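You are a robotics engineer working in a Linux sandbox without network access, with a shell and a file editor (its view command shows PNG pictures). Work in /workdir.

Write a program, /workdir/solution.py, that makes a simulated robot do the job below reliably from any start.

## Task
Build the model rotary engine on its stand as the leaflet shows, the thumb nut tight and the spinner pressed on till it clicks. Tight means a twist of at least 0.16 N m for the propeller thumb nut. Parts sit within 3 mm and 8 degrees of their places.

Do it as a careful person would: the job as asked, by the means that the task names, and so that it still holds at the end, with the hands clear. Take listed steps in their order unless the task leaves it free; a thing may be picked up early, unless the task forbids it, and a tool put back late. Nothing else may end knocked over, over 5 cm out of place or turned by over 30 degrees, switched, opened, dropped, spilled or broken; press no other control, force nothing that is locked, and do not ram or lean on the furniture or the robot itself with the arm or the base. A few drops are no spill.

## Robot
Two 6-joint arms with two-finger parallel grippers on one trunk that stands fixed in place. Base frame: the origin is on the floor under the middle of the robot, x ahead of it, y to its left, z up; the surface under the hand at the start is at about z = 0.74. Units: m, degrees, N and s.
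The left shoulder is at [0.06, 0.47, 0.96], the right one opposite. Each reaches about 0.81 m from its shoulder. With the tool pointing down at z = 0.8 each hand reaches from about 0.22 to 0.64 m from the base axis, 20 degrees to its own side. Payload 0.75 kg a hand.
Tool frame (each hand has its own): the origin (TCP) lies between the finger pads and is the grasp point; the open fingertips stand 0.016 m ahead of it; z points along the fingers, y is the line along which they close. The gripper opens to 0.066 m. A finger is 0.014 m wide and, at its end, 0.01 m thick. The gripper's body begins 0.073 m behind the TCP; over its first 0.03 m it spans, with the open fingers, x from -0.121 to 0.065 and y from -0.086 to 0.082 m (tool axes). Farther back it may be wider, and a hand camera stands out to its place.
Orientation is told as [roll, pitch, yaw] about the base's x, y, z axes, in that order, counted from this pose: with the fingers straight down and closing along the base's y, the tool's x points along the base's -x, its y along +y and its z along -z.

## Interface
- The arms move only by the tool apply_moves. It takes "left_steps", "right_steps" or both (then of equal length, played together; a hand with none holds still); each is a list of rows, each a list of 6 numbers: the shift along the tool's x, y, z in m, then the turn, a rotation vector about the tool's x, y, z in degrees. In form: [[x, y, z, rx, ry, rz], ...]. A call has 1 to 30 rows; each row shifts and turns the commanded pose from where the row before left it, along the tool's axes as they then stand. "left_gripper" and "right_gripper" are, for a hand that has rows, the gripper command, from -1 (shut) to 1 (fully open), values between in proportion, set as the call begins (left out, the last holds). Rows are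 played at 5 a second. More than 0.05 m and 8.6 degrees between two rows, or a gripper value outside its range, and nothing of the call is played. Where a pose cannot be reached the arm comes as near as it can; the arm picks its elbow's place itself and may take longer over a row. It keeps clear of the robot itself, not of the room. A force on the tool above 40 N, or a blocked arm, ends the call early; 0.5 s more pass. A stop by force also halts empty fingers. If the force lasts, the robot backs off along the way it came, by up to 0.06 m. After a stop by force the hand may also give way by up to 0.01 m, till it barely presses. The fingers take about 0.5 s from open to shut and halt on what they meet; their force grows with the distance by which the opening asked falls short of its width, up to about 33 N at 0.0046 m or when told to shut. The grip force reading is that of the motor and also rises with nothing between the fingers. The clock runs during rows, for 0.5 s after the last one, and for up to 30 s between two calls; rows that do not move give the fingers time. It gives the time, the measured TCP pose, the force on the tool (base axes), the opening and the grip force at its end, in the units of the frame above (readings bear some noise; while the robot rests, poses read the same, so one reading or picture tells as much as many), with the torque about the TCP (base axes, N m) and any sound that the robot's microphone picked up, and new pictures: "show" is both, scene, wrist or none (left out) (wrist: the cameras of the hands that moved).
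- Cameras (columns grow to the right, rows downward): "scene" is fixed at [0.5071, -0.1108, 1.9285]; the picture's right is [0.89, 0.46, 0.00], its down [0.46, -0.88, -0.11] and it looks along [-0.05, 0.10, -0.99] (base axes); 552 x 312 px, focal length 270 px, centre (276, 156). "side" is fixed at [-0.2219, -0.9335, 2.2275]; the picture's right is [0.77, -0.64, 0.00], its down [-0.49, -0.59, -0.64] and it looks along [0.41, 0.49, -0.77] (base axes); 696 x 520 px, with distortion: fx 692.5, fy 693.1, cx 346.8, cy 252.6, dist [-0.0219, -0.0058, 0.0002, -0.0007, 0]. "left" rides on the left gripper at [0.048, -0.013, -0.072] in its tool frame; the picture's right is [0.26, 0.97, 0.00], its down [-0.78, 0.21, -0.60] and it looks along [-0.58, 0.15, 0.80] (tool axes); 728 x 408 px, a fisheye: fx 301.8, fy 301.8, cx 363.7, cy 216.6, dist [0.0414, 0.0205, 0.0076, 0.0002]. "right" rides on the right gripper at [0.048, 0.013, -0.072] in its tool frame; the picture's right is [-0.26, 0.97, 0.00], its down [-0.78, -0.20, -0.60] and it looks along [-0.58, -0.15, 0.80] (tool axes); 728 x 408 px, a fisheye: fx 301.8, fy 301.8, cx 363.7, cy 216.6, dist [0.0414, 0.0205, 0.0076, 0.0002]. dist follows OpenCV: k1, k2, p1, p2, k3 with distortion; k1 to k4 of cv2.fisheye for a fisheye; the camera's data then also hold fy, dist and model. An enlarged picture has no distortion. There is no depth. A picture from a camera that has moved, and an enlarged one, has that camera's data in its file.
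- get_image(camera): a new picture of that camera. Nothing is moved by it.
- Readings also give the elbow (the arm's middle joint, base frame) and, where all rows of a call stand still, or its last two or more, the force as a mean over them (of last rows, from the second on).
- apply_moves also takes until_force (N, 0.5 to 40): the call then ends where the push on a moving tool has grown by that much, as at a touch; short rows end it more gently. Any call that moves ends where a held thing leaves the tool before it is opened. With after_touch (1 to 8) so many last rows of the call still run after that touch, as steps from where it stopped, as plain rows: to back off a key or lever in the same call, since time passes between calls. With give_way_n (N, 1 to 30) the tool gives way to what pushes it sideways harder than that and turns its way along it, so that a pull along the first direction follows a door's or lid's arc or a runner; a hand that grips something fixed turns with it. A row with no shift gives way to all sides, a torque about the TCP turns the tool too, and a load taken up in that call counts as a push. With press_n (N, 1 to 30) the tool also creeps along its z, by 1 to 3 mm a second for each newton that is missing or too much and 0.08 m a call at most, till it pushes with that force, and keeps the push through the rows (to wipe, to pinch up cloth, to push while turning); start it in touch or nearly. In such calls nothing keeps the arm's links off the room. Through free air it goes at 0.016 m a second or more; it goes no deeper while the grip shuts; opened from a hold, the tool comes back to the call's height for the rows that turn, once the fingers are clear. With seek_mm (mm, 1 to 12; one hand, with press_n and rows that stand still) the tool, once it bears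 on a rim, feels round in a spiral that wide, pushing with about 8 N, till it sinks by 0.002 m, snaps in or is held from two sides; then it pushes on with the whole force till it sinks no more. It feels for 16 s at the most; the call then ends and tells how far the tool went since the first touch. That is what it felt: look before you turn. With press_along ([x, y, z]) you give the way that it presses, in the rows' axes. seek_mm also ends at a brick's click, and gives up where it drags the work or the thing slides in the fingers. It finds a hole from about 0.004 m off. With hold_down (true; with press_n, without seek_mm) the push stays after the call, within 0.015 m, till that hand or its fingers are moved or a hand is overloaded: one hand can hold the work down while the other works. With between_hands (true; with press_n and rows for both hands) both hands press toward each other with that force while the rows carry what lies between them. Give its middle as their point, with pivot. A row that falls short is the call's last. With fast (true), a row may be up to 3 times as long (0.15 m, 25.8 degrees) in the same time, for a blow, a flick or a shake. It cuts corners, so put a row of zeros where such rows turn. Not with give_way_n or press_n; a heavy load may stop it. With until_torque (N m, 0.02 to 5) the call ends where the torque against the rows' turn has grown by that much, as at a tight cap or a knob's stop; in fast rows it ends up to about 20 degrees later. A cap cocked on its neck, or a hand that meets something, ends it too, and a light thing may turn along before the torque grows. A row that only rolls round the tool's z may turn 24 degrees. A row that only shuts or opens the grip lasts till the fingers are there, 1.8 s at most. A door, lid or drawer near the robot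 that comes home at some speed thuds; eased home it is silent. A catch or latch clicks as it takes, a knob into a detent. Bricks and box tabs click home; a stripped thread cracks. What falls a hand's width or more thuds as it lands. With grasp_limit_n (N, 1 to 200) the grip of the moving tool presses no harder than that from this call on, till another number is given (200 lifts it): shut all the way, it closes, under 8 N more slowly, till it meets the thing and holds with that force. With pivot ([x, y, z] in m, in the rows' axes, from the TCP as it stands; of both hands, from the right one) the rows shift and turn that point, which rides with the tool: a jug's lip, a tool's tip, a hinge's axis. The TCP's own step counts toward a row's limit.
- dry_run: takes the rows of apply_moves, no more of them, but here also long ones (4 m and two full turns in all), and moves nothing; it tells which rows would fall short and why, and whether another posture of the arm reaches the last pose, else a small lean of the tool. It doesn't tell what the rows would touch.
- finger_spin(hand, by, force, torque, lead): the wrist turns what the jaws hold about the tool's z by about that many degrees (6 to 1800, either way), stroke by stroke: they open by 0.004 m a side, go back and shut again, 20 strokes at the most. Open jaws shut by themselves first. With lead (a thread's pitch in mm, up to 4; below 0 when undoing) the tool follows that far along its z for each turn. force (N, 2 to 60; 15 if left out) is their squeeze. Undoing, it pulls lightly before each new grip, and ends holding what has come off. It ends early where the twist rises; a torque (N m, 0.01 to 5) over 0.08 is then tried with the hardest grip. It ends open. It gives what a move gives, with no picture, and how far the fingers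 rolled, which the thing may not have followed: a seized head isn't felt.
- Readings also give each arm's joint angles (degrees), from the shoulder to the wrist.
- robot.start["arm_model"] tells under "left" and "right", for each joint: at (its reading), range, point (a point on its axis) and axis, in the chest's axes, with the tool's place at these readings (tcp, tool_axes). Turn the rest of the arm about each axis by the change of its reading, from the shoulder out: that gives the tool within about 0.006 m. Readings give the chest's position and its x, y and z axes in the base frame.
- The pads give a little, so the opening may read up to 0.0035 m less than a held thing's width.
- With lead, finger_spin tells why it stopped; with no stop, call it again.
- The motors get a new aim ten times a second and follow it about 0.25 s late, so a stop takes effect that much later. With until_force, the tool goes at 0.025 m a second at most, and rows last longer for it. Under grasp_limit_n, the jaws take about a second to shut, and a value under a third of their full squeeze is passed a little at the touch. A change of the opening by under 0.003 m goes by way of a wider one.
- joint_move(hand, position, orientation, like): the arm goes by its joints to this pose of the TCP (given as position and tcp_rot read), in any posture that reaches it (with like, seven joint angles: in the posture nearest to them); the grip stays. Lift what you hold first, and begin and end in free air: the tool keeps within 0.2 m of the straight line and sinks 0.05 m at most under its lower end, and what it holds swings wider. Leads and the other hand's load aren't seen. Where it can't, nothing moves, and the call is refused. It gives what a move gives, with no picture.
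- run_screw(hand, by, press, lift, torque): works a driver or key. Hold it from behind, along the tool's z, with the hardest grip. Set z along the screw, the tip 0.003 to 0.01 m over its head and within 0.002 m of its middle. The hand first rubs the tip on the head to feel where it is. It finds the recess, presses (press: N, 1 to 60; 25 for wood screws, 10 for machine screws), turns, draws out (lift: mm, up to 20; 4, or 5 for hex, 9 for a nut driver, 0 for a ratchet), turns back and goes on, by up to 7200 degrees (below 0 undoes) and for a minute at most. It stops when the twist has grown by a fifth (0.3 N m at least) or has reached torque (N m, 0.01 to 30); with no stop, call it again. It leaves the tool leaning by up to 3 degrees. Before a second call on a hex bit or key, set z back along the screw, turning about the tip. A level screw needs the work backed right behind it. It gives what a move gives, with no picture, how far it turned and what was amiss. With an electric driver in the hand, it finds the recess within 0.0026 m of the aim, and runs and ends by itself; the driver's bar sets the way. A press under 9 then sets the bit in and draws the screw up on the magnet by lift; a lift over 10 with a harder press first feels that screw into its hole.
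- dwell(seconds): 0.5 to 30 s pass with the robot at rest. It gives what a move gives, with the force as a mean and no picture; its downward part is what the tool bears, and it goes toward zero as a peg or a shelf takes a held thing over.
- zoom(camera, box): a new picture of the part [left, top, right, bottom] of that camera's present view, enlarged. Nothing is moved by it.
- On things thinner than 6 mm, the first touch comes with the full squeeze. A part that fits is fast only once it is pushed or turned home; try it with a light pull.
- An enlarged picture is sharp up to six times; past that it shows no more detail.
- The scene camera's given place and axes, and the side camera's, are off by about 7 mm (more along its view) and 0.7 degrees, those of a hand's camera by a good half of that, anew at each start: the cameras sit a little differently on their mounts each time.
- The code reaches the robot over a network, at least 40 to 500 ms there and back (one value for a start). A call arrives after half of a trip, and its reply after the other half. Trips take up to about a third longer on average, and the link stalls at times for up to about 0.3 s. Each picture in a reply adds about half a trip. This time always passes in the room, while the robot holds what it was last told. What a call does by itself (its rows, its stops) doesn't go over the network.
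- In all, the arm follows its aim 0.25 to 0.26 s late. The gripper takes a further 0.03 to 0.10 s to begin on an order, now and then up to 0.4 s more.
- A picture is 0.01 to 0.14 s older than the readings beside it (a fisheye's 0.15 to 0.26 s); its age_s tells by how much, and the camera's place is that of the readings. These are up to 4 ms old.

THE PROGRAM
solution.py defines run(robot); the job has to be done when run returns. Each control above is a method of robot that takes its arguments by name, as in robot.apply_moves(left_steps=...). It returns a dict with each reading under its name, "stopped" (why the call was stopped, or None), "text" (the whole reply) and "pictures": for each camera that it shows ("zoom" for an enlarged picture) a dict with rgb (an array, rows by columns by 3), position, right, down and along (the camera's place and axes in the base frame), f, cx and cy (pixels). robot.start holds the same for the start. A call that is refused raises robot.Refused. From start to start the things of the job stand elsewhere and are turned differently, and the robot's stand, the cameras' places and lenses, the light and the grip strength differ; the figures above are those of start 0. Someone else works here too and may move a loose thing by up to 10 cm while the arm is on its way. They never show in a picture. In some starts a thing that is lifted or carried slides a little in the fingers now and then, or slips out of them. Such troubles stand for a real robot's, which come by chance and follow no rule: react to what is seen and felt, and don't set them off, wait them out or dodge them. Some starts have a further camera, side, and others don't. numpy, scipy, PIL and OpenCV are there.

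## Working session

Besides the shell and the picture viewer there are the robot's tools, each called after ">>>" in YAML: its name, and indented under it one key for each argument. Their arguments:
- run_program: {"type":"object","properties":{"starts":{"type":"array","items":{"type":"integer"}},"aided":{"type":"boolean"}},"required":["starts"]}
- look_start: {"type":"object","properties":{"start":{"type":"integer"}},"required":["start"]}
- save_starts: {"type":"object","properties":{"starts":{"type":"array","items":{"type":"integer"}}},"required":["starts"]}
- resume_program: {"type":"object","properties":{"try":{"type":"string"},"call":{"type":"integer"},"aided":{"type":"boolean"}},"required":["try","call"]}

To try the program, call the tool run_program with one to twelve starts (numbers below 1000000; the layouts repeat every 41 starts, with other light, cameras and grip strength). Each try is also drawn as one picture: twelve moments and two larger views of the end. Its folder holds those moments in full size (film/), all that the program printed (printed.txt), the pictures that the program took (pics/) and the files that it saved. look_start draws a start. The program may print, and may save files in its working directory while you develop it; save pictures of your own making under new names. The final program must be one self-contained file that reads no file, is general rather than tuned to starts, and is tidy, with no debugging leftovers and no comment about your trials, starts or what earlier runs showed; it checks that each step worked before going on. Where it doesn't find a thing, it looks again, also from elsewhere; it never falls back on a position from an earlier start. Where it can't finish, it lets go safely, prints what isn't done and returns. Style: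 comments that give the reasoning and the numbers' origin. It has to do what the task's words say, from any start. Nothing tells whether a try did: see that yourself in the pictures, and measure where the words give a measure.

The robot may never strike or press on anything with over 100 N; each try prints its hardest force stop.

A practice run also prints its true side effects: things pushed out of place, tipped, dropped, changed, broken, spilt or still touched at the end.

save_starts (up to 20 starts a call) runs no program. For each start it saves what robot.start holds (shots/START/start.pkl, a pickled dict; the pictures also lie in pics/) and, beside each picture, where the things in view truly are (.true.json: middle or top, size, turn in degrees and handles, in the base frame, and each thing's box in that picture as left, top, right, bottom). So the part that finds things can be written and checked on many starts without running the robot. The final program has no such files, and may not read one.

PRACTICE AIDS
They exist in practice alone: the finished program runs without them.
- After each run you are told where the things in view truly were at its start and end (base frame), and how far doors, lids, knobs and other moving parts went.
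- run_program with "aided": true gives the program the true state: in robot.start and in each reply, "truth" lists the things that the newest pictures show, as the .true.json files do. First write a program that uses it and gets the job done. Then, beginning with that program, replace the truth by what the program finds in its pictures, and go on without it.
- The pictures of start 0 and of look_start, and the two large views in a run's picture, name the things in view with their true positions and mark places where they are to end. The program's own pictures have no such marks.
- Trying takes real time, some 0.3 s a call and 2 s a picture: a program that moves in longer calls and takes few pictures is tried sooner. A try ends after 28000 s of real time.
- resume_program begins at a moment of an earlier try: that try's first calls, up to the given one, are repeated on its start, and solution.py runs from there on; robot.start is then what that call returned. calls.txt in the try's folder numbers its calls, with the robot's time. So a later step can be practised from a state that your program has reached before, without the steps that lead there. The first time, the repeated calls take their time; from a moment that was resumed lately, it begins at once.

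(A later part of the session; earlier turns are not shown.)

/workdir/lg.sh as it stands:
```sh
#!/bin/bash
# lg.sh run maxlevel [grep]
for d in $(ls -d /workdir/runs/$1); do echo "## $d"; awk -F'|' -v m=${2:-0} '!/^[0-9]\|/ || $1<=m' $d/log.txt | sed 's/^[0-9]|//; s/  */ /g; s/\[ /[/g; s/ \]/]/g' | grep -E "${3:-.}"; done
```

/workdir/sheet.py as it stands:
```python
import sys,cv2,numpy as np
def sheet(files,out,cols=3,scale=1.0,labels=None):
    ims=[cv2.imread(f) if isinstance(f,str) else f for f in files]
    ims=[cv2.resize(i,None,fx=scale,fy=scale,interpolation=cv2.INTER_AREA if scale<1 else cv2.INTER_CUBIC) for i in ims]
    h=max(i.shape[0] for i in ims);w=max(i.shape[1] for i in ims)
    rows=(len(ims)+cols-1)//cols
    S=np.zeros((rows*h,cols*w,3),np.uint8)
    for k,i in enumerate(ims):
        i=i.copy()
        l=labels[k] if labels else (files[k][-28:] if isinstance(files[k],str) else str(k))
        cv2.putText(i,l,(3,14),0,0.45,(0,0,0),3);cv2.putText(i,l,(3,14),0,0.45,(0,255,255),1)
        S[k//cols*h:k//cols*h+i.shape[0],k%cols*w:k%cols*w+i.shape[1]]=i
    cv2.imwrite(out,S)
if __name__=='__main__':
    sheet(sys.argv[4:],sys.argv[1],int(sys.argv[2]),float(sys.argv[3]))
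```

```bash
cd /workdir; ./lg.sh '027*start48' 1 . | cut -c1-200 | sed -n '/checkpoint survey/,$p' | grep -v bearings | head -20;  ./lg.sh '027*start214' 0 . | cut -c1-200 | sed -n '/checkpoint mounting/,$p' | head -60;  ./lg.sh '027*start206' 0 . | cut -c1-200 | sed -n '/checkpoint crankcase/,$p' | grep -v '^ ' | head -120
```

```text
42|74 == checkpoint survey 42 cpu 47
52|114 inspect thumb nut [369.99 -406.76 0.65] z [-0. 0. 1.] merit 0.81
52|114 choose thumb nut right cost 0.8 z [0.1 -0.56 -0.82] tip [1. -3. 7.] at [505. 20. 148.] roll 0 2
55|124 before [0.4 0.82 -0.14 0.2 -0.03 0.] share 0.81
60|129 at grasp [1.27 0.95 0.35 -0.28 -0.28 -0.14]
61|130 shut 29.1 33.1 [1.01 0.75 0.26 -0.32 -0.21 -0.04]
62|133 !! [] stopped in row 6 (right hand): the held thing left the tool; the commanded pose is now the measured one
62|133 Traceback (most recent call last):
 File "/workdir/dev3.py", line 41, in run
 try: f(robot)
 ~^^^^^^^
 File "solution.py", line 63, in run
 nut(job)
 ~~~^^^^^
 File "solution.py", line 9, in nut
 goal=job.fetch(NUT,next(iter(job.bench.loose(NUT)),None),[Goal(job.centred(0.148,y*DEG),0,18*MM) for y in range(0,360,10)])
 File "/workdir/src/j_hands.py", line 479, in fetch
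 self.pick((relay or move).arm, thing, (relay or move).grasp)
 ~~~~~~~~~^^^^^^^^^^^^^^^^^^^^^^^^^^^^^^^^^^^^^^^^^^^^^^^^^^^
 File "/workdir/src/j_hands.py", line 265, in pick
110|197 == checkpoint mounting 110 cpu 60
154|268 inspect intake pipe ring [578.61 345.14 -0.08] z [-0. -0. 1.] merit 0.57
168|295 grip [-0.43 0.34 -0.01 0.18 0.14 0.18] [0.82 0.82] opening 45.6 [2.94 1.09 10.7]
170|307 !! [] stopped in row 8 (left hand): the held thing left the tool; the commanded pose is now the measured one
170|307 TROUBLE the intake pipe ring slipped out of the fingers
241|414 inspect intake pipe ring [407.52 253.56 0.08] z [-0. 0. 1.] merit 0.50
252|430 inspect cylinder [374.9 255.27 10.54] z [0.26 0.97 0.02] merit 0.71
265|451 !! [] stopped in row 1 (left hand): the force on the tool passed its limit at 43 N (the readings are from after the stop); the commanded pose is now the measured one
265|451 TROUBLE the left arm was stopped: stopped in row 1 (left hand): the force on the tool passed its limit at 43 N (the readings are from after the stop); the commanded pose is now the measured on
291|487 inspect intake pipe ring [407.65 253.67 0.1] z [-0. 0. 1.] merit 0.47
301|502 inspect cylinder [374.63 255.12 10.47] z [0.26 0.97 0.01] merit 0.70
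314|524 !! [] stopped in row 1 (left hand): the force on the tool passed its limit at 54 N (the readings are from after the stop); the commanded pose is now the measured one
314|524 TROUBLE the left arm was stopped: stopped in row 1 (left hand): the force on the tool passed its limit at 54 N (the readings are from after the stop); the commanded pose is now the measured on
341|562 inspect intake pipe ring [407.9 253.51 -0.09] z [0. 0. 1.] merit 0.51
358|586 !! [] stopped in row 1 (left hand): the force on the tool passed its limit at 46 N (the readings are from after the stop); the commanded pose is now the measured one
358|586 TROUBLE the left arm was stopped: stopped in row 1 (left hand): the force on the tool passed its limit at 46 N (the readings are from after the stop); the commanded pose is now the measured on
383|622 inspect intake pipe ring [408.93 254.28 -0.25] z [0. -0. 1.] merit 0.50
393|637 inspect cylinder [374.93 256.57 10.34] z [0.23 0.97 0.02] merit 0.68
404|654 !! [] stopped in row 1 (left hand): the force on the tool passed its limit at 47 N (the readings are from after the stop); the commanded pose is now the measured one
404|654 TROUBLE the left arm was stopped: stopped in row 1 (left hand): the force on the tool passed its limit at 47 N (the readings are from after the stop); the commanded pose is now the measured on
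431|689 inspect intake pipe ring [409.48 254.46 -0.04] z [0. 0. 1.] merit 0.50
445|711 TROUBLE the fingers do not get down beside the intake pipe ring
445|711 Traceback (most recent call last):
 File "/workdir/dev3.py", line 41, in run
 try: f(robot)
 ~^^^^^^^
 File "solution.py", line 58, in run
 for k in (RING,INTAKE,CRANKCASE): job.attempt(job.fit,job.bring_disc,k); save(job,k.name.split()[0])
 ~~~~~~~~~~~^^^^^^^^^^^^^^^^^^^^^^^^^^
 File "/workdir/src/k_build.py", line 215, in attempt
 return step(*arguments)
 File "/workdir/src/k_build.py", line 196, in fit
 bring(*arguments)
 ~~~~~^^^^^^^^^^^^
 File "/workdir/src/k_build.py", line 110, in bring_disc
 goal = self.fetch(kind, next(iter(self.bench.loose(kind)), None), seats_on_shaft(self.stand, kind))
 File "/workdir/src/j_hands.py", line 479, in fetch
 self.pick((relay or move).arm, thing, (relay or move).grasp)
 ~~~~~~~~~^^^^^^^^^^^^^^^^^^^^^^^^^^^^^^^^^^^^^^^^^^^^^^^^^^^
 File "/workdir/src/j_hands.py", line 264, in pick
 self.grasp(arm, thing, grasp)
 ~~~~~~~~~~^^^^^^^^^^^^^^^^^^^
 File "/workdir/src/j_hands.py", line 253, in grasp
 raise Trouble('the fingers do not get down beside the %s' % kind.name)
c_arm.Trouble: the fingers do not get down beside the intake pipe ring
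289|431 == checkpoint crankcase 289 cpu 98
289|431 slots [(0, 30, np.float64(2.4)), (8, -10, np.float64(2.3)), (7, -50, np.float64(2.6)), (6, -90, np.float64(0.8)), (5, -130, np.float64(0.3)), (4, -170, np.float64(0.6)), (3, 150, np.float64(0.
289|431 SLOT 0
299|448 inspect cylinder [369.12 428.73 19.27] z [-0. 0.35 0.94] merit 0.68
312|471 !! [] stopped in row 1 (left hand): the force on the tool passed its limit at 42 N (the readings are from after the stop); the commanded pose is now the measured one
312|471 TROUBLE the left arm was stopped: stopped in row 1 (left hand): the force on the tool passed its limit at 42 N (the readings are from after the stop); the commanded pose is now the measured on
341|518 inspect cylinder [371.83 428.02 4.37] z [-0.07 0.05 1.] merit 0.66
347|531 TROUBLE the cylinder has been moved
372|564 inspect cylinder [368.9 428.63 19.01] z [-0. 0.34 0.94] merit 0.68
385|587 !! [] stopped in row 1 (left hand): the force on the tool passed its limit at 50 N (the readings are from after the stop); the commanded pose is now the measured one
385|587 TROUBLE the left arm was stopped: stopped in row 1 (left hand): the force on the tool passed its limit at 50 N (the readings are from after the stop); the commanded pose is now the measured on
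411|625 inspect cylinder [369.98 427.94 12.61] z [-0.03 0.17 0.99] merit 0.69
417|639 TROUBLE the cylinder has been moved
443|675 inspect cylinder [369.05 428.14 18.26] z [-0. 0.31 0.95] merit 0.67
455|698 !! [] stopped in row 1 (left hand): the force on the tool passed its limit at 40 N (the readings are from after the stop); the commanded pose is now the measured one
455|698 TROUBLE the left arm was stopped: stopped in row 1 (left hand): the force on the tool passed its limit at 40 N (the readings are from after the stop); the commanded pose is now the measured on
482|737 inspect cylinder [369.16 429.03 16.73] z [-0.05 0.25 0.97] merit 0.66
498|760 grip [-0.86 -0.05 3. -5.43 -1.84 -1.21] [0.74 0.74 0.74 0.74] opening 19.4 lean 0 [29.44 0. -5.45]
509|776 put down [0.5 0.31 8.22 0.25 -0.41 -0.13]
510|777 !! [] stopped in row 1 (left hand): the force on the tool passed its limit at 43 N (the readings are from after the stop); the commanded pose is now the measured one
522|792 inspect cylinder [318.24 393.95 10.69] z [0.64 -0.3 0.71] merit 0.70
536|810 grip [-0.28 -0.74 0.03 0.11 -0.19 -0.04] [0.76 0.77 0.76 0.77] opening 19.3 lean -45 [27.11 -3.82 -3.96]
583|869 entry [0.56 -0.51 -3.7] seen [0.44 -0.4 -3.83 -1.86 -1.98 0.09]
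587|872 down [-0.85 0.83 0.63 -0.36 0.19 -0.24]
595|880 placed [0.27 0.02 -1.09 -0.67 1.62 0.96] [0.43 0.64]
595|880 SLOT 8
610|909 inspect cylinder [405.86 102.68 10.92] z [0. 0. 1.] merit 0.78
629|939 grip [-0.09 0.25 -0.44 0.33 0.16 -0.08] [0.73 0.75 0.75 0.63] opening 19.5 lean -0 [28.93 -0.21 -5.76]
644|961 put down [1.42 -1.56 7.22 -0.24 -1.1 -0.36]
658|985 inspect cylinder [365.89 -205.14 10.4] z [0.85 -0.52 -0.01] merit 0.74
675|1008 grip [-0.32 -0.22 0.61 -1.15 -1.2 -0.21] [0.79 0.79 0.79 0.78] opening 19.3 lean -88 [30.8 -6.41 -0.13]
687|1025 put down [-0.08 -0.01 6.92 0.45 -0.65 0.55]
699|1039 inspect cylinder [411.72 -94.33 10.09] z [0.88 -0.47 -0.01] merit 0.70
715|1060 grip [-0.07 0.23 0.29 -1.14 -1.61 -0.26] [0.72 0.71 0.71 0.72] opening 19.4 lean -88 [31.42 -4.92 -0.13]
724|1074 put down [-0.26 0.39 6.72 -0.03 -0.09 -0.]
736|1089 inspect cylinder [410.68 -93.95 10.52] z [0.88 -0.48 0.] merit 0.71
751|1109 grip [-0.08 0.3 0.04 -0.02 0.03 -0.29] [0.73 0.73 0.73 0.74] opening 19.6 lean -90 [30.08 -5.91 0.05]
761|1124 put down [0.01 -0.07 7.22 -0.05 0.51 -0.4]
773|1139 inspect cylinder [417.96 -96.77 11.31] z [0.75 -0.38 -0.54] merit 0.74
791|1168 grip [0.86 0.79 0.08 -2.63 -4.75 1.1] [0.58 0.71 0.7 0.71] opening 19.6 lean -93 [30.81 -1.33 0.18]
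806|1201 put down [0.19 0.31 4.92 1.71 -0.9 0.16]
819|1222 inspect cylinder [415.99 -96.94 10.9] z [0.74 -0.39 -0.55] merit 0.72
839|1250 grip [0.39 0.76 -0.33 -2.28 -5.06 0.09] [0.51 0.7 0.7 0.68] opening 19.5 lean -92 [24.85 -2.6 0.1]
852|1282 put down [0.62 0.79 6.25 -0.51 -0.24 0.22]
866|1304 inspect cylinder [415.26 -96.83 10.88] z [0.73 -0.42 -0.54] merit 0.72
888|1336 grip [0.1 -0.25 -0.15 -2.95 -5.36 0.46] [0.68 0.68 0.68 0.68] opening 19.4 lean -92 [24.71 -3.28 0.06]
903|1370 put down [0.44 1.1 5.58 1.96 -1.17 -0.16]
919|1394 inspect cylinder [416.08 -96.78 11.34] z [0.73 -0.42 -0.54] merit 0.73
939|1419 grip [0.56 0.28 0.19 -1.32 -2.65 1.02] [0.76 0.76 0.76 0.76] opening 19.7 lean -95 [31.2 -1.76 0.4]
939|1419 TROUBLE there is no free spot for the cylinder
949|1432 grip [0.04 -0.05 0. -0.06 -0.2 0.09] [0.75 0.76 0.76 0.76] opening 19.7 lean -95 [31.22 -1.79 0.4]
961|1449 put down [0.64 1.24 -0.43 1.75 -1.72 -0.47]
986|1496 inspect cylinder [429.88 -67.76 10.33] z [0.84 0.51 0.17] merit 0.70
1005|1521 grip [-0.34 -0.12 0.61 -1.86 6.22 -0.19] [0.75 0.75 0.74 0.75] opening 20.2 lean -97 [31.15 -7.22 0.97]
1005|1521 TROUBLE there is no free spot for the cylinder
1013|1533 grip [-0.03 0.01 -0.07 -0.03 0.26 -0.02] [0.74 0.74 0.74 0.74] opening 20.2 lean -97 [31.12 -7.2 1.]
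1022|1545 put down [-0.65 -0.33 0.6 0.12 -0.13 0.02]
1047|1592 inspect cylinder [428.47 -69.14 10.37] z [0.86 0.5 -0.] merit 0.71
1067|1620 grip [0.13 -0.46 1.56 0.49 -1.02 -0.14] [0.72 0.72 0.72 0.72] opening 19.5 lean -89 [31.3 -8.95 -0.16]
1082|1644 put down [0.66 -0.37 9.69 0.27 -0.46 0.42]
1094|1658 inspect cylinder [417.61 -98.04 10.5] z [0.88 -0.48 0.] merit 0.69
1113|1682 grip [-0.06 0.19 0.29 -0.8 -1.59 -0.14] [0.73 0.73 0.73 0.73] opening 19.3 lean -88 [31.81 -6.57 -0.16]
1124|1700 put down [-0.02 0.46 7.61 0.44 -0.12 0.01]
1136|1714 inspect cylinder [409.64 -93.64 10.46] z [0.88 -0.47 0.] merit 0.70
1155|1739 grip [-0.04 0.5 0.18 -0.62 -1.59 -0.48] [0.74 0.74 0.74 0.74] opening 19.3 lean -88 [31.19 -6.03 -0.13]
1164|1755 put down [-0.16 -1.67 7.58 0.18 0.36 0.29]
1176|1770 inspect cylinder [417.65 -99.51 10.99] z [0.74 -0.4 -0.54] merit 0.73
1194|1792 grip [0.65 -0.04 0.47 -1.72 -3.81 1.09] [0.77 0.77 0.77 0.77] opening 19.8 lean -94 [31.37 -2.24 0.35]
1208|1813 put down [0.51 0.23 4.43 1.55 -0.98 -0.21]
1220|1827 inspect cylinder [417.09 -96.93 11.22] z [0.73 -0.41 -0.54] merit 0.72
1241|1854 grip [0.19 0.28 0.38 -2.27 -4.18 -0.13] [0.76 0.76 0.76 0.76] opening 19.5 lean -93 [30.83 -2.68 0.22]
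1252|1872 put down [0.36 0.89 5.63 -0.2 0.29 -0.07]
1268|1892 inspect cylinder [416.94 -96.44 11.08] z [0.74 -0.4 -0.54] merit 0.72
1286|1914 grip [0.86 0.99 0.53 -2.77 -5.16 0.31] [0.45 0.77 0.44 0.48] opening 19.8 lean -92 [30.27 -3.63 0.21]
1299|1935 put down [-0.22 0.4 4.79 2.07 -1.12 -0.49]
1311|1949 inspect cylinder [410.43 -92.96 10.34] z [0.87 -0.49 -0.] merit 0.70
1327|1972 grip [0.41 1.15 0.22 -0.9 -1.81 -0.46] [0.72 0.72 0.72 0.72] opening 19.4 lean -88 [31.65 -5.58 -0.23]
1337|1988 put down [0.08 -0.42 6.9 0.14 0.05 0.15]
1349|2003 inspect cylinder [411.21 -94.49 10.05] z [0.88 -0.48 -0.] merit 0.70
1366|2026 grip [-0.28 -0.36 0.23 -0.07 0.09 0.03] [0.73 0.73 0.73 0.74] opening 19.5 lean -90 [30.46 -8.19 0.12]
1377|2042 put down [0.48 0.49 8.76 0.04 -0.15 -0.11]
1379|2045 TROUBLE no grasp brings the cylinder to its place
1406|2090 inspect cylinder [412.47 -94.71 10.19] z [0.88 -0.47 0.] merit 0.70
1424|2113 grip [-0.26 -0.11 0.23 -0.85 -1.66 -0.3] [0.73 0.73 0.73 0.73] opening 19.5 lean -89 [31.41 -5.51 -0.13]
1435|2130 put down [0.48 0.25 6.84 0.67 -0.31 0.56]
1447|2145 inspect cylinder [410.77 -93.26 10.49] z [0.88 -0.47 0.] merit 0.71
1464|2167 grip [-0.27 -0.14 0.12 -0.88 -1.46 -0.26] [0.73 0.73 0.73 0.73] opening 19.8 lean -88 [31.41 -5.16 -0.15]
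1475|2183 put down [0.63 -0.65 6.67 0.28 -0.04 0.55]
1487|2198 inspect cylinder [417.2 -98.17 11.28] z [0.74 -0.4 -0.54] merit 0.73
1505|2226 grip [0.59 -0.05 0.31 -2. -3.71 0.94] [0.71 0.71 0.71 0.71] opening 19.6 lean -94 [31.16 -0.78 0.11]
1519|2260 put down [0.66 0.21 4.53 0.99 -1.44 -0.14]
1520|2261 !! [] stopped in row 2 (right hand): the force on the tool passed its limit at 44 N (the readings are from after the stop); the commanded pose is now the measured one
1533|2282 inspect cylinder [410.47 -94.12 10.44] z [0.88 -0.47 -0.01] merit 0.71
1551|2305 TROUBLE the fingers do not get down beside the cylinder
1579|2353 inspect cylinder [410.54 -94.29 10.27] z [0.88 -0.47 0.] merit 0.70
1598|2381 grip [0.24 0.14 0.01 -0.21 0.28 0.16] [0.67 0.68 0.67 0.67] opening 19.4 lean -90 [30.64 -6.65 -0.09]
1613|2415 put down [0.71 1.29 8.97 0.82 -0.47 0.48]
1626|2436 inspect cylinder [413.46 -94.1 10.65] z [0.89 -0.45 -0.01] merit 0.70
1642|2462 grip [0.12 0.28 -0.04 0.02 -0.86 -0.19] [0.66 0.68 0.67 0.66] opening 19.6 lean -89 [30.82 -5.82 -0.15]
1657|2495 put down [0.13 0.7 7.61 2.38 -1.54 -0.05]
1670|2517 inspect cylinder [413.68 -95.47 10.28] z [0.89 -0.45 -0.01] merit 0.70
1684|2541 grip [0.14 0.01 0.75 -0.23 0.86 0.14] [0.68 0.67 0.67 0.67] opening 19.3 lean -90 [31.51 -7.43 -0.01]
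1697|2572 put down [-0.01 0.1 9.94 0.48 0.06 -0.47]
1710|2593 inspect cylinder [413.51 -96.59 10.57] z [0.88 -0.47 0.01] merit 0.69
1727|2620 grip [0.4 0.91 0.16 0.02 0.15 -0.06] [0.69 0.69 0.69 0.69] opening 19.2 lean -90 [31.74 -4.98 0.05]
1740|2652 put down [0.36 -0.16 8.23 0.2 -0.43 -0.06]
1753|2674 inspect cylinder [419.99 -100.04 11.12] z [0.74 -0.4 -0.54] merit 0.72
1773|2698 grip [0.67 1.53 0.31 -2.58 -4.64 -0.37] [0.44 0.75 0.43 0.46] opening 19.4 lean -92 [30.54 -2.99 0.17]
1784|2717 put down [0.37 0.68 6.02 -0.37 0.16 -0.06]
1796|2731 inspect cylinder [416.74 -96.97 11.11] z [0.74 -0.4 -0.54] merit 0.73
1817|2755 grip [0.36 0.62 -0.02 -2.8 -4.76 0.25] [0.76 0.76 0.77 0.76] opening 19.4 lean -92 [30.4 -2.79 0.16]
1830|2776 put down [0.73 -0.15 4.83 1.75 -1.1 -0.18]
1842|2790 inspect cylinder [411.74 -94.46 10.37] z [0.88 -0.48 -0.] merit 0.70
1858|2815 grip [-0.17 -0.15 0.39 -0.41 -0.06 0.07] [0.69 0.7 0.7 0.66] opening 19.1 lean -90 [29.87 -6.28 0.07]
1873|2849 put down [1.04 -0.52 9.07 0.6 -0.4 -0.15]
1886|2870 inspect cylinder [414.01 -97.03 10.68] z [0.89 -0.46 0.01] merit 0.69
1902|2896 grip [0.37 0.97 0.28 0.31 0.33 0.] [0.69 0.69 0.69 0.69] opening 19.5 lean -90 [31.05 -4.97 0.15]
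1914|2927 put down [-1.09 -1.98 6.33 -0.25 0.19 0.31]
1916|2931 TROUBLE no grasp brings the cylinder to its place
1946|2982 inspect cylinder [413.78 -99.34 11.22] z [0.74 -0.39 -0.54] merit 0.73
```

```bash
cd /workdir; cat pv.py; ./lg.sh '027*start206' 2 . | cut -c1-200 | sed -n '/SLOT 0/,/TROUBLE/p' | head -50; ./lg.sh '027*start214' 2 . | cut -c1-200 | sed -n '/^241|/,/^265|/p' | head -50
```

```text
"""python3 pv.py run cols scale idx... -> v/a.png with overlays (idx may be a tag; suffix r = raw)"""
from dev3 import *
from sheet import sheet
run=sorted(glob.glob('/workdir/runs/'+sys.argv[1]))[-1]; L=pickle.load(open(run+'/views.pkl','rb')); ims=[];lab=[]
for a in sys.argv[4:]:
    raw=a[0].isdigit() and a.endswith('r'); a=a[:-1] if raw else a
    ix=range(int(a.split('-')[0]),int(a.split('-')[-1])+1) if a[0].isdigit() else [i for i,d in enumerate(L) if d['tag']==a]
    for i in ix:
        d=L[i]; v=View.__new__(View); v.__dict__.update(d); v._slopes={}; v.blind=None; v.rgb=cv2.imread(d['file'])[...,::-1].copy()
        im=overlay(v,[] if raw else [(KINDS[n].sketch,inv(v.pose)@T) for n,T in d['things']],own_fingers(v)); k=728/max(im.shape)
        ims.append(cv2.resize(im,None,fx=k,fy=k)); lab.append('%d %s %s'%(i,d['tag'],d.get('side','')[:1]))
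sheet(ims,'/workdir/v/a.png',int(sys.argv[2]),float(sys.argv[3]),lab)
289|431 SLOT 0
289|431 choose cylinder left cost 2.4 lean -45 z [-0.13 -0.7 -0.7] tip [29. -4. -4.] at [527. 33. 66.] roll -0 1
292|441 bearings left True [0.18 0.08 -0.03 -0.01 -0.01 -0.01] [0.14 0.05 -0.08 -0.02 -0.01 -0.08]
292|441 pic 56 bearings
297|447 bearings left False [0. 0. 0. 0. 0. 0.] [5.3 120.17 1.58 -35.97 1.79 -5.69]
297|447 pic 57 bearings
299|448 pic 58 inspect
299|448 pic 59 inspect
299|448 inspect cylinder [369.12 428.73 19.27] z [-0. 0.35 0.94] merit 0.68
299|448 choose cylinder left cost 8.1 lean -30 z [-0.26 -0.48 -0.84] tip [39. -3. -5.] at [527. 33. 66.] roll -0 8
299|448 choose cylinder left cost 2.4 lean -45 z [-0.13 -0.7 -0.7] tip [29. -4. -4.] at [527. 33. 66.] roll -0 1
302|461 bearings left True [-0.14 -0.32 -0.15 -0.04 -0.03 -0.02] [-0.14 -0.03 -0.08 -0.06 -0.04 -0.07]
302|461 pic 60 bearings
304|463 before [0.19 0.02 -0.01 0.07 -0.25 0.06] share 0.65
304|463 pic 61 before
309|468 sink [-7.19 -2.44 11.53 0.09 -0.03 0.26] 
310|469 sink [-2. -0.96 4.38 -0.04 -0.12 0.32] 
311|470 sink [-1.73 -0.78 4.11 -0.35 -0.24 0.37] 
312|471 !! [] stopped in row 1 (left hand): the force on the tool passed its limit at 42 N (the readings are from after the stop); the commanded pose is now the measured one
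312|471 sink [-2.12 -0.54 4.37 -0.73 -0.29 0.41] stopped in row 1 (left hand): the force on the tool passed its limit at 42 N (the readings are from after the stop); the commanded pose is now the meas
312|471 TROUBLE the left arm was stopped: stopped in row 1 (left hand): the force on the tool passed its limit at 42 N (the readings are from after the stop); the commanded pose is now the measured on
241|414 pic 65 inspect
241|414 pic 66 inspect
241|414 inspect intake pipe ring [407.52 253.56 0.08] z [-0. 0. 1.] merit 0.50
244|422 bearings left True [0.01 -0.06 0.04 -0.01 0. -0.] [-0.11 -0.08 0.08 -0.06 -0.01 0.04]
244|422 pic 67 bearings
249|428 bearings left True [0.02 -0.08 0.05 -0.01 -0. 0.] [0.04 0.03 -0.05 -0.04 -0.03 0.04]
249|428 pic 68 bearings
252|430 pic 69 inspect
252|430 pic 70 inspect
252|430 inspect cylinder [374.9 255.27 10.54] z [0.26 0.97 0.02] merit 0.71
252|430 choose cylinder left cost 0.5 lean -90 z [0.13 -0.99 -0.] tip [31. -5. -0.] at [449. 159. 11.] roll 90 2
255|440 bearings left True [0.02 -0.02 -0. 0. 0. 0.] [0.39 -0.03 0.35 -0.03 0.19 -0.02]
255|440 pic 71 bearings
258|442 before [-0.22 -0.12 0.02 0.01 0.16 0.02] share 0.63
258|442 pic 72 before
262|447 sink [0.25 -0.7 13.88 0.41 0.7 0.14] 
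263|448 sink [1.67 -1.17 9.85 0.04 0.19 0.14] 
264|449 sink [1.81 -1.07 9.49 -0.29 -0.27 0.08] 
265|451 !! [] stopped in row 1 (left hand): the force on the tool passed its limit at 43 N (the readings are from after the stop); the commanded pose is now the measured one
```

```bash
cd /workdir; python3 pv.py '027*start206' 3 0.6 58 59 61; cp v/a.png v/b.png; python3 pv.py '027*start214' 3 0.6 65 69 72; python3 -c "
import cv2,numpy as np
a=cv2.imread('v/b.png');b=cv2.imread('v/a.png');w=max(a.shape[1],b.shape[1])
cv2.imwrite('v/a.png',np.vstack([np.pad(x,((0,0),(0,w-x.shape[1]),(0,0))) for x in (a,b)]))"; cat src/h_bench.py
```

```text
from g_find import *

# ---------------------------------------------------------------- what lies on the bench

# The most telling kinds come first, so that what they explain is not taken for something else.
KIT = {STAND: 1, RING: 1, INTAKE: 1, PROPELLER: 1, PUSH_RODS: 1, CRANKCASE: 1, COVER: 1, BOSS: 1, CYLINDER: 9,
       NUT: 1, WASHER: 1, SPINNER: 1, PEDESTAL: 3, PEG: 12}


class Bench:
    """The mat, the leaflet behind it, and the things found."""

    def __init__(self, middle, arms=()):
        self.middle, self.arms = middle, arms
        self.things = []
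        self.setbacks = 0       # how often the present step has gone wrong
        self.leaflet = (-np.inf, np.inf)        # its ends along y

    @property
    def whim(self):
        """After a setback the costs of the grasps are shuffled by this much, so that another one gets its turn."""
        return 1.0 * self.setbacks

    def on_mat(self, point, margin=0.0):
        return np.all(np.abs(point - self.middle)[..., :2] < MAT_SIZE / 2 - margin, -1)

    def measure(self, views):
        """Finds the mat's edges and the leaflet's ends."""
        def profile(points, test):      # how much of each row of points passes, where any view shows it
            passed, shown = np.zeros((2, len(points)))
            for view in views:
                flat = points.reshape(-1, 3)
                valid = shows(view, flat) & (unit(view.pose[:3, 3] - flat)[:, 2] > 0.6)
                passed += (valid & test(view, colours_at(view, flat))).reshape(len(points), -1).sum(1)
                shown += valid.reshape(len(points), -1).sum(1)
            return passed / np.maximum(shown, 1)

        steps = np.arange(-30, 31) * MM
        for axis in (0, 1):
            out, along = np.eye(3)[axis], np.linspace(-0.45, 0.45, 60)[:, None] * MAT_SIZE[1 - axis] * np.eye(3)[1 - axis]
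            green = [profile(self.middle + (steps[:, None, None] + sign * MAT_SIZE[axis] / 2) * out + along,
                             lambda view, rgb: is_mat(rgb)) - 0.4 for sign in (-1, 1)]
            self.middle = self.middle + out * steps[np.argmax(np.cumsum(green[1] - green[0]))]
        y = self.middle[1] + np.arange(-0.5, 0.5, 0.01)
        strip = y[:, None, None] * Y + (self.middle[0] + MAT_SIZE[0] / 2 + np.arange(40, 76, 3)[:, None] * MM) * X
        paper = np.convolve(profile(strip, lambda view, rgb: likeness(view, rgb, 'paper') > 0.3), np.ones(3) / 3, 'same')
        total = np.r_[0, np.cumsum(paper - 0.25)]
        first, last = np.unravel_index(np.argmax(np.triu(total - total[:, None])), (len(total),) * 2)
        if last - first > 15:
            self.leaflet = (y[first] - 0.015, y[last - 1] + 0.015)

    def floor(self, points, margin=-3 * MM):
        return np.where(self.on_mat(points, margin), 0.0, TABLE)

    def headroom(self, points):
        """How far points are from mat, table and leaflet, which begins 15 mm behind the mat and leans by 28 degrees."""
        x, y, z = np.moveaxis(points, -1, 0)
        before = self.middle[0] + MAT_SIZE[0] / 2 + 12 * MM + 0.48 * z - x
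        return np.minimum(z - self.floor(points), np.max([before, self.leaflet[0] - y, y - self.leaflet[1], z - 0.28], 0))

    def all(self, kind):
        return [thing for thing in self.things if thing.kind is kind]

    def loose(self, kind=None):
        return [thing for thing in self.things
                if not thing.placed and thing.kind not in (PEG, PEDESTAL) and kind in (None, thing.kind)]

    def lying_on(self, thing):
        """A loose thing that reaches over this one, if any does."""
        own = thing.cloud()
        below = cKDTree(own[:, :2])
        for other in self.loose():
            points = other.cloud()
            points = points[below.query(points[:, :2], distance_upper_bound=2 * MM)[0] < 2 * MM]
            if other is not thing and len(points) > 12:
                under = own[cKDTree(points[:, :2]).query(own[:, :2], distance_upper_bound=3 * MM)[0] < 3 * MM]
                if points[:, 2].mean() > under[:, 2].mean():
                    return other
        return None

    def nearest_to(self, thing, within=30 * MM):
        """The loose thing that comes nearest to this one, if any is near enough to hinder a hand."""
        own = cKDTree(thing.cloud())
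        gaps = {other: own.query(other.cloud())[0].min() for other in self.loose() if other is not thing}
        return min((other for other in gaps if gaps[other] < within), key=gaps.get, default=None)

    def plans(self, views):
        """Parts lie on the mat or just beside it; what lies farther off belongs to other work."""
        edge = MAT_SIZE / 2 + 0.09
        return [Plan(view, self.middle[:2] - edge, self.middle[:2] + edge) for view in views]

    def explained(self, point, kind):
        """Whether a thing already found lies at this place."""
        for thing in self.things:
            local = apply(inv(thing.pose), point)
            if thing.kind is CYLINDER:
                if norm(local[:2] - [np.clip(local[0], 0, 55 * MM), 0]) < 13 * MM or norm(point - thing.middle) < 15 * MM:
                    return True
            elif thing.kind not in (PEG, PEDESTAL) or kind in (PEG, PEDESTAL):
                if norm((point - thing.middle)[:2]) < thing.kind.radius + min(kind.radius, 10 * MM) / 2:
                    return True
        return False

    def search(self, views, kinds=KIT):
        """Adds what the views show of the kinds that are not complete yet. Returns the things added."""
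        plans, added = self.plans(views), []
        for kind in kinds:
            wanted = KIT[kind] - len(self.all(kind))
            if wanted <= 0:
                continue
            fits, tried = [], []
            for score, eye, ray, angle in sorted((p for plan in plans for p in plan.peaks(kind, 0.25)), key=lambda p: -p[0]):
                point = eye + ray
                if not self.on_mat(point, -0.055) or self.explained(point, kind) or any(norm(point - p) < max(kind.radius, 16 * MM) for p in tried):
                    continue
                tried.append(point)
                chosen = best_views(views, point, 30 * MM if kind is CYLINDER else kind.radius)
                floors = [0] + [TABLE] * (not self.on_mat(point, 10 * MM)) + [9 * MM] * (kind in (PROPELLER, WASHER, NUT))
                if chosen:
                    thing = identify(kind, chosen, eye, ray, angle, floors)
                    fits.append((thing.share * (1 if kind is CYLINDER else thing.colour_match(chosen)), thing))
                if sum(merit > 0.55 for merit, _ in fits) >= wanted or len(tried) >= wanted + 4:
                    break
            for merit, thing in sorted(fits, key=lambda fit: -fit[0]):
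                if merit > 0.3 and len(self.all(kind)) < KIT[kind] and not self.explained(thing.middle, kind):
                    thing.merit = merit
                    self.things.append(thing)
                    added.append(thing)
        return added
```

View /workdir/v/a.png

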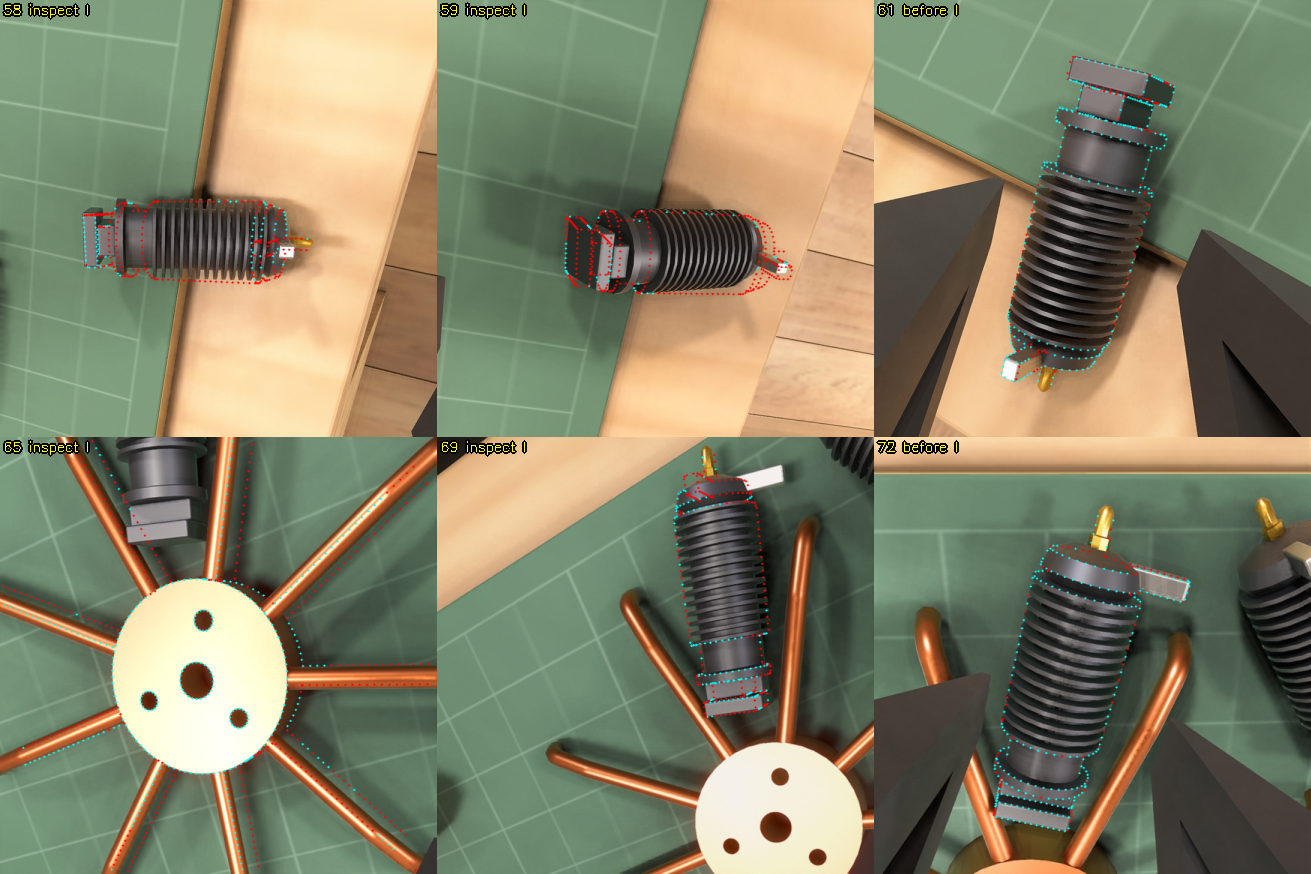

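```bash
cd /workdir; ./lg.sh '027*start209' 0 . | cut -c1-170 | grep -v 'inspect\| grip \| down ' | awk '{print}' | head -120
```

```text
## /workdir/runs/027_start209
42|68 == checkpoint survey 42 cpu 50
91|172 entry [-1. -0. -10.43] seen [-1.01 0.01 -10.41 -0.48 -1.03 0.23]
110|190 placed [-0.09 -1.34 -0.07 -0.09 -0.08 0.01] [0.71 0.68]
110|190 == checkpoint mounting 110 cpu 70
165|273 entry [-0.48 -0.21 -7.3] seen [-0.6 -0.08 -7.63 -0.17 -0.08 -0.33]
185|290 placed [0.06 -0.12 0.11 -0.08 -0.14 -1.02] [0.72 0.71]
185|290 == checkpoint intake 185 cpu 95
250|370 entry [0.56 0.64 -7.43] seen [0.05 -0.37 -9.95 -1.37 1.61 0.44]
267|384 placed [-0.07 0.28 -0.2 -0.07 -0.18 -0.05] [0.83 0.8]
267|384 == checkpoint crankcase 267 cpu 110
267|384 slots [(8, -10, np.float64(2.3)), (7, -50, np.float64(4.1)), (6, -90, np.float64(1.6)), (5, -130, np.float64(0.0)), (4, -170, np.float64(0.0)), (3, 150, np.float6
267|384 SLOT 8
332|482 entry [-0.34 -0.26 -6.41] seen [-0.23 -0.3 -6.15 0.35 0.17 -0.21]
343|491 placed [0.09 0.17 0.05 0.42 1.91 -0.13] [0.57 0.53]
343|491 SLOT 7
398|584 entry [-0.61 0.11 -5.84] seen [-0.68 0.05 -5.64 -0.29 0.17 0.09]
410|594 placed [0.37 0.27 0.23 2.15 0.79 1.26] [0.64 0.55]
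410|594 SLOT 6
482|687 entry [-0.2 -0.49 -4.08] seen [-0.65 -0.1 -3.66 0.78 -1.44 0.1]
494|696 placed [0.23 -0.1 -0.03 2.46 0.21 -0.1] [0.49 0.58]
494|696 SLOT 5
560|792 entry [-0.71 -0.54 -3.83] seen [-0.91 -0.91 0.24 5.28 -5.48 -1.06]
595|827 entry [-1.53 0.14 -4.99] seen [-1.79 -0.13 -0.2 6.17 -4.43 -0.25]
622|855 entry [0.29 0.08 -3.84] seen [0.31 0.06 -3.13 -0.94 -1.28 -0.14]
647|889 placed [0.66 -0.92 -1.41 -0.35 -0.27 -1.61] [0.25 0.26]
658|908 placed [0.44 -0.5 0.24 1.58 -1.98 2.06] [0.67 0.6]
658|908 SLOT 4
704|964 entry [-0.02 -0.31 -3.42] seen [-0.07 -0.31 -3.14 -0.54 -0.33 -0.1]
716|974 placed [-0. -0.55 -0.33 0.53 -1.72 1.2] [0.45 0.55]
716|974 SLOT 3
781|1059 entry [0.41 -0.17 -2.78] seen [-0.56 0.1 4.41 -7.35 -12.17 -0.9]
805|1082 entry [0.2 -0.48 -5.31] seen [0.17 -0.53 -4.98 -0.56 0.48 -0.11]
829|1111 placed [0.15 -0.42 -0.8 -1.41 0.29 1.35] [0.27 0.34]
841|1130 placed [-0.04 -0.81 -3.03 -1.08 0.22 -0.25] [0.27 0.25]
841|1130 SLOT 2
896|1204 entry [0.4 0.64 -2.55] seen [0.48 0.67 3.49 -8.83 -4.29 -0.25]
927|1234 entry [0.85 -0.41 2.4] seen [0.76 -0.37 2.91 -0.92 -0.56 -0.04]
957|1261 entry [0.79 -0.53 1.93] seen [0.92 -0.49 2.7 -0.8 -0.93 -0.01]
981|1283 entry [-0.26 0.19 -4.22] seen [-0.29 0.12 -3.78 0.23 0.24 -0.55]
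992|1291 placed [-0.65 -0.1 0.14 -1.69 -1.59 0.88] [0.67 0.49]
992|1291 SLOT 1
1050|1368 entry [1.21 0.51 -3.48] seen [1.11 1.39 3.96 -14.04 1.21 0.06]
1080|1398 entry [0.02 1.5 -4.72] seen [-0.1 1.84 -0.71 -6.14 1.7 -0.07]
1123|1438 entry [4. 3.09 3.83] seen [4.09 3.1 4.33 -0.38 -0. 0.58]
1153|1467 entry [1.38 -1.15 5.29] seen [1.37 -1.12 5.43 -0.57 -0.56 -0.42]
1181|1493 entry [0.32 -0.59 5.25] seen [0.27 -0.56 5.52 -0.52 -1. -0.1]
1209|1519 entry [1.59 -0.9 4.44] seen [1.5 -0.82 5.07 -1.48 -0.76 -0.78]
1210|1520 TROUBLE the cylinder does not find its way in
1303|1646 entry [0.34 -0.79 -3.56] seen [0.39 -0.82 -2.85 -0.39 -0.11 -0.21]
1316|1657 placed [0.08 0.03 0.38 -2.4 0.29 0.17] [0.69 0.64]
1316|1657 SLOT 0
1380|1744 entry [-0.25 0.22 -3.5] seen [-0.25 0.27 -2.91 -0.51 -0.26 -0.68]
1393|1754 placed [0.18 -0.1 0.3 -0.62 1.75 0.12] [0.67 0.53]
1393|1754 == checkpoint cylinders 1393 cpu 379
1426|1807 !! [] stopped in row 6 (left hand): the held thing left the tool; the commanded pose is now the measured one
1426|1807 TROUBLE the crankcase cover slipped out of the fingers
1516|1925 TROUBLE the crankcase cover slipped out of the fingers
1755|2246 entry [0. 0.27 -9.83] seen [-0.05 0.29 -9.94 -0.82 -0.66 0.01]
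1772|2261 placed [0.01 -0.02 -0.1 -0.01 -0.2 -0.71] [0.86 0.86]
1772|2261 == checkpoint cover 1772 cpu 475
1799|2300 TROUBLE there is no free spot for the push rod ring
1860|2396 TROUBLE there is no free spot for the push rod ring
1991|2577 entry [0.36 -0.58 -8.47] seen [0.31 -0.53 -9.18 -0.48 -0.52 -0.02]
2005|2588 placed [0.44 -0.03 -0.09 -0.21 -0.15 -0.28] [0.74 0.67]
2005|2588 == checkpoint ring 2005 cpu 544
2056|2662 entry [-0.07 0.22 -7.37] seen [-0.29 0.36 -7.41 0.36 -0.1 0.21]
2070|2673 placed [-0.19 0.21 -0.57 -0.01 0.05 0.02] [0.74 0.42]
2070|2673 == checkpoint boss 2070 cpu 558
2132|2760 entry [1. -0.47 -7.22] seen [0.77 -0.31 -8.35 -1.23 -1.47 -0.25]
2145|2770 placed [0.27 -0.48 -0.11 0.05 -0.21 0.05] [0.63 0.5]
2145|2770 == checkpoint propeller 2145 cpu 578
2171|2810 TROUBLE there is no free spot for the washer
2180|2821 TROUBLE there is no free spot for the washer
2187|2827 TROUBLE there is no free spot for the washer
2194|2833 TROUBLE there is no free spot for the washer
2200|2838 TROUBLE there is no free spot for the washer
2206|2843 TROUBLE there is no free spot for the washer
2206|2843 Traceback (most recent call last):
 File "/workdir/dev3.py", line 41, in run
 try: f(robot)
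 ~^^^^^^^
 File "solution.py", line 62, in run
 for k in (COVER,PUSH_RODS,BOSS,PROPELLER,WASHER): job.attempt(job.fit,job.bring_disc,k); save(job,k.name.split()[-1])
 ~~~~~~~~~~~^^^^^^^^^^^^^^^^^^^^^^^^^^
 File "/workdir/src/k_build.py", line 213, in attempt
 self.recover()
 ~~~~~~~~~~~~^^
 File "/workdir/src/j_hands.py", line 431, in recover
 self.put_down()
 ~~~~~~~~~~~~~^^
 File "/workdir/src/j_hands.py", line 438, in put_down
 raise Trouble('there is no free spot for the %s' % thing.kind.name)
c_arm.Trouble: there is no free spot for the washer
```

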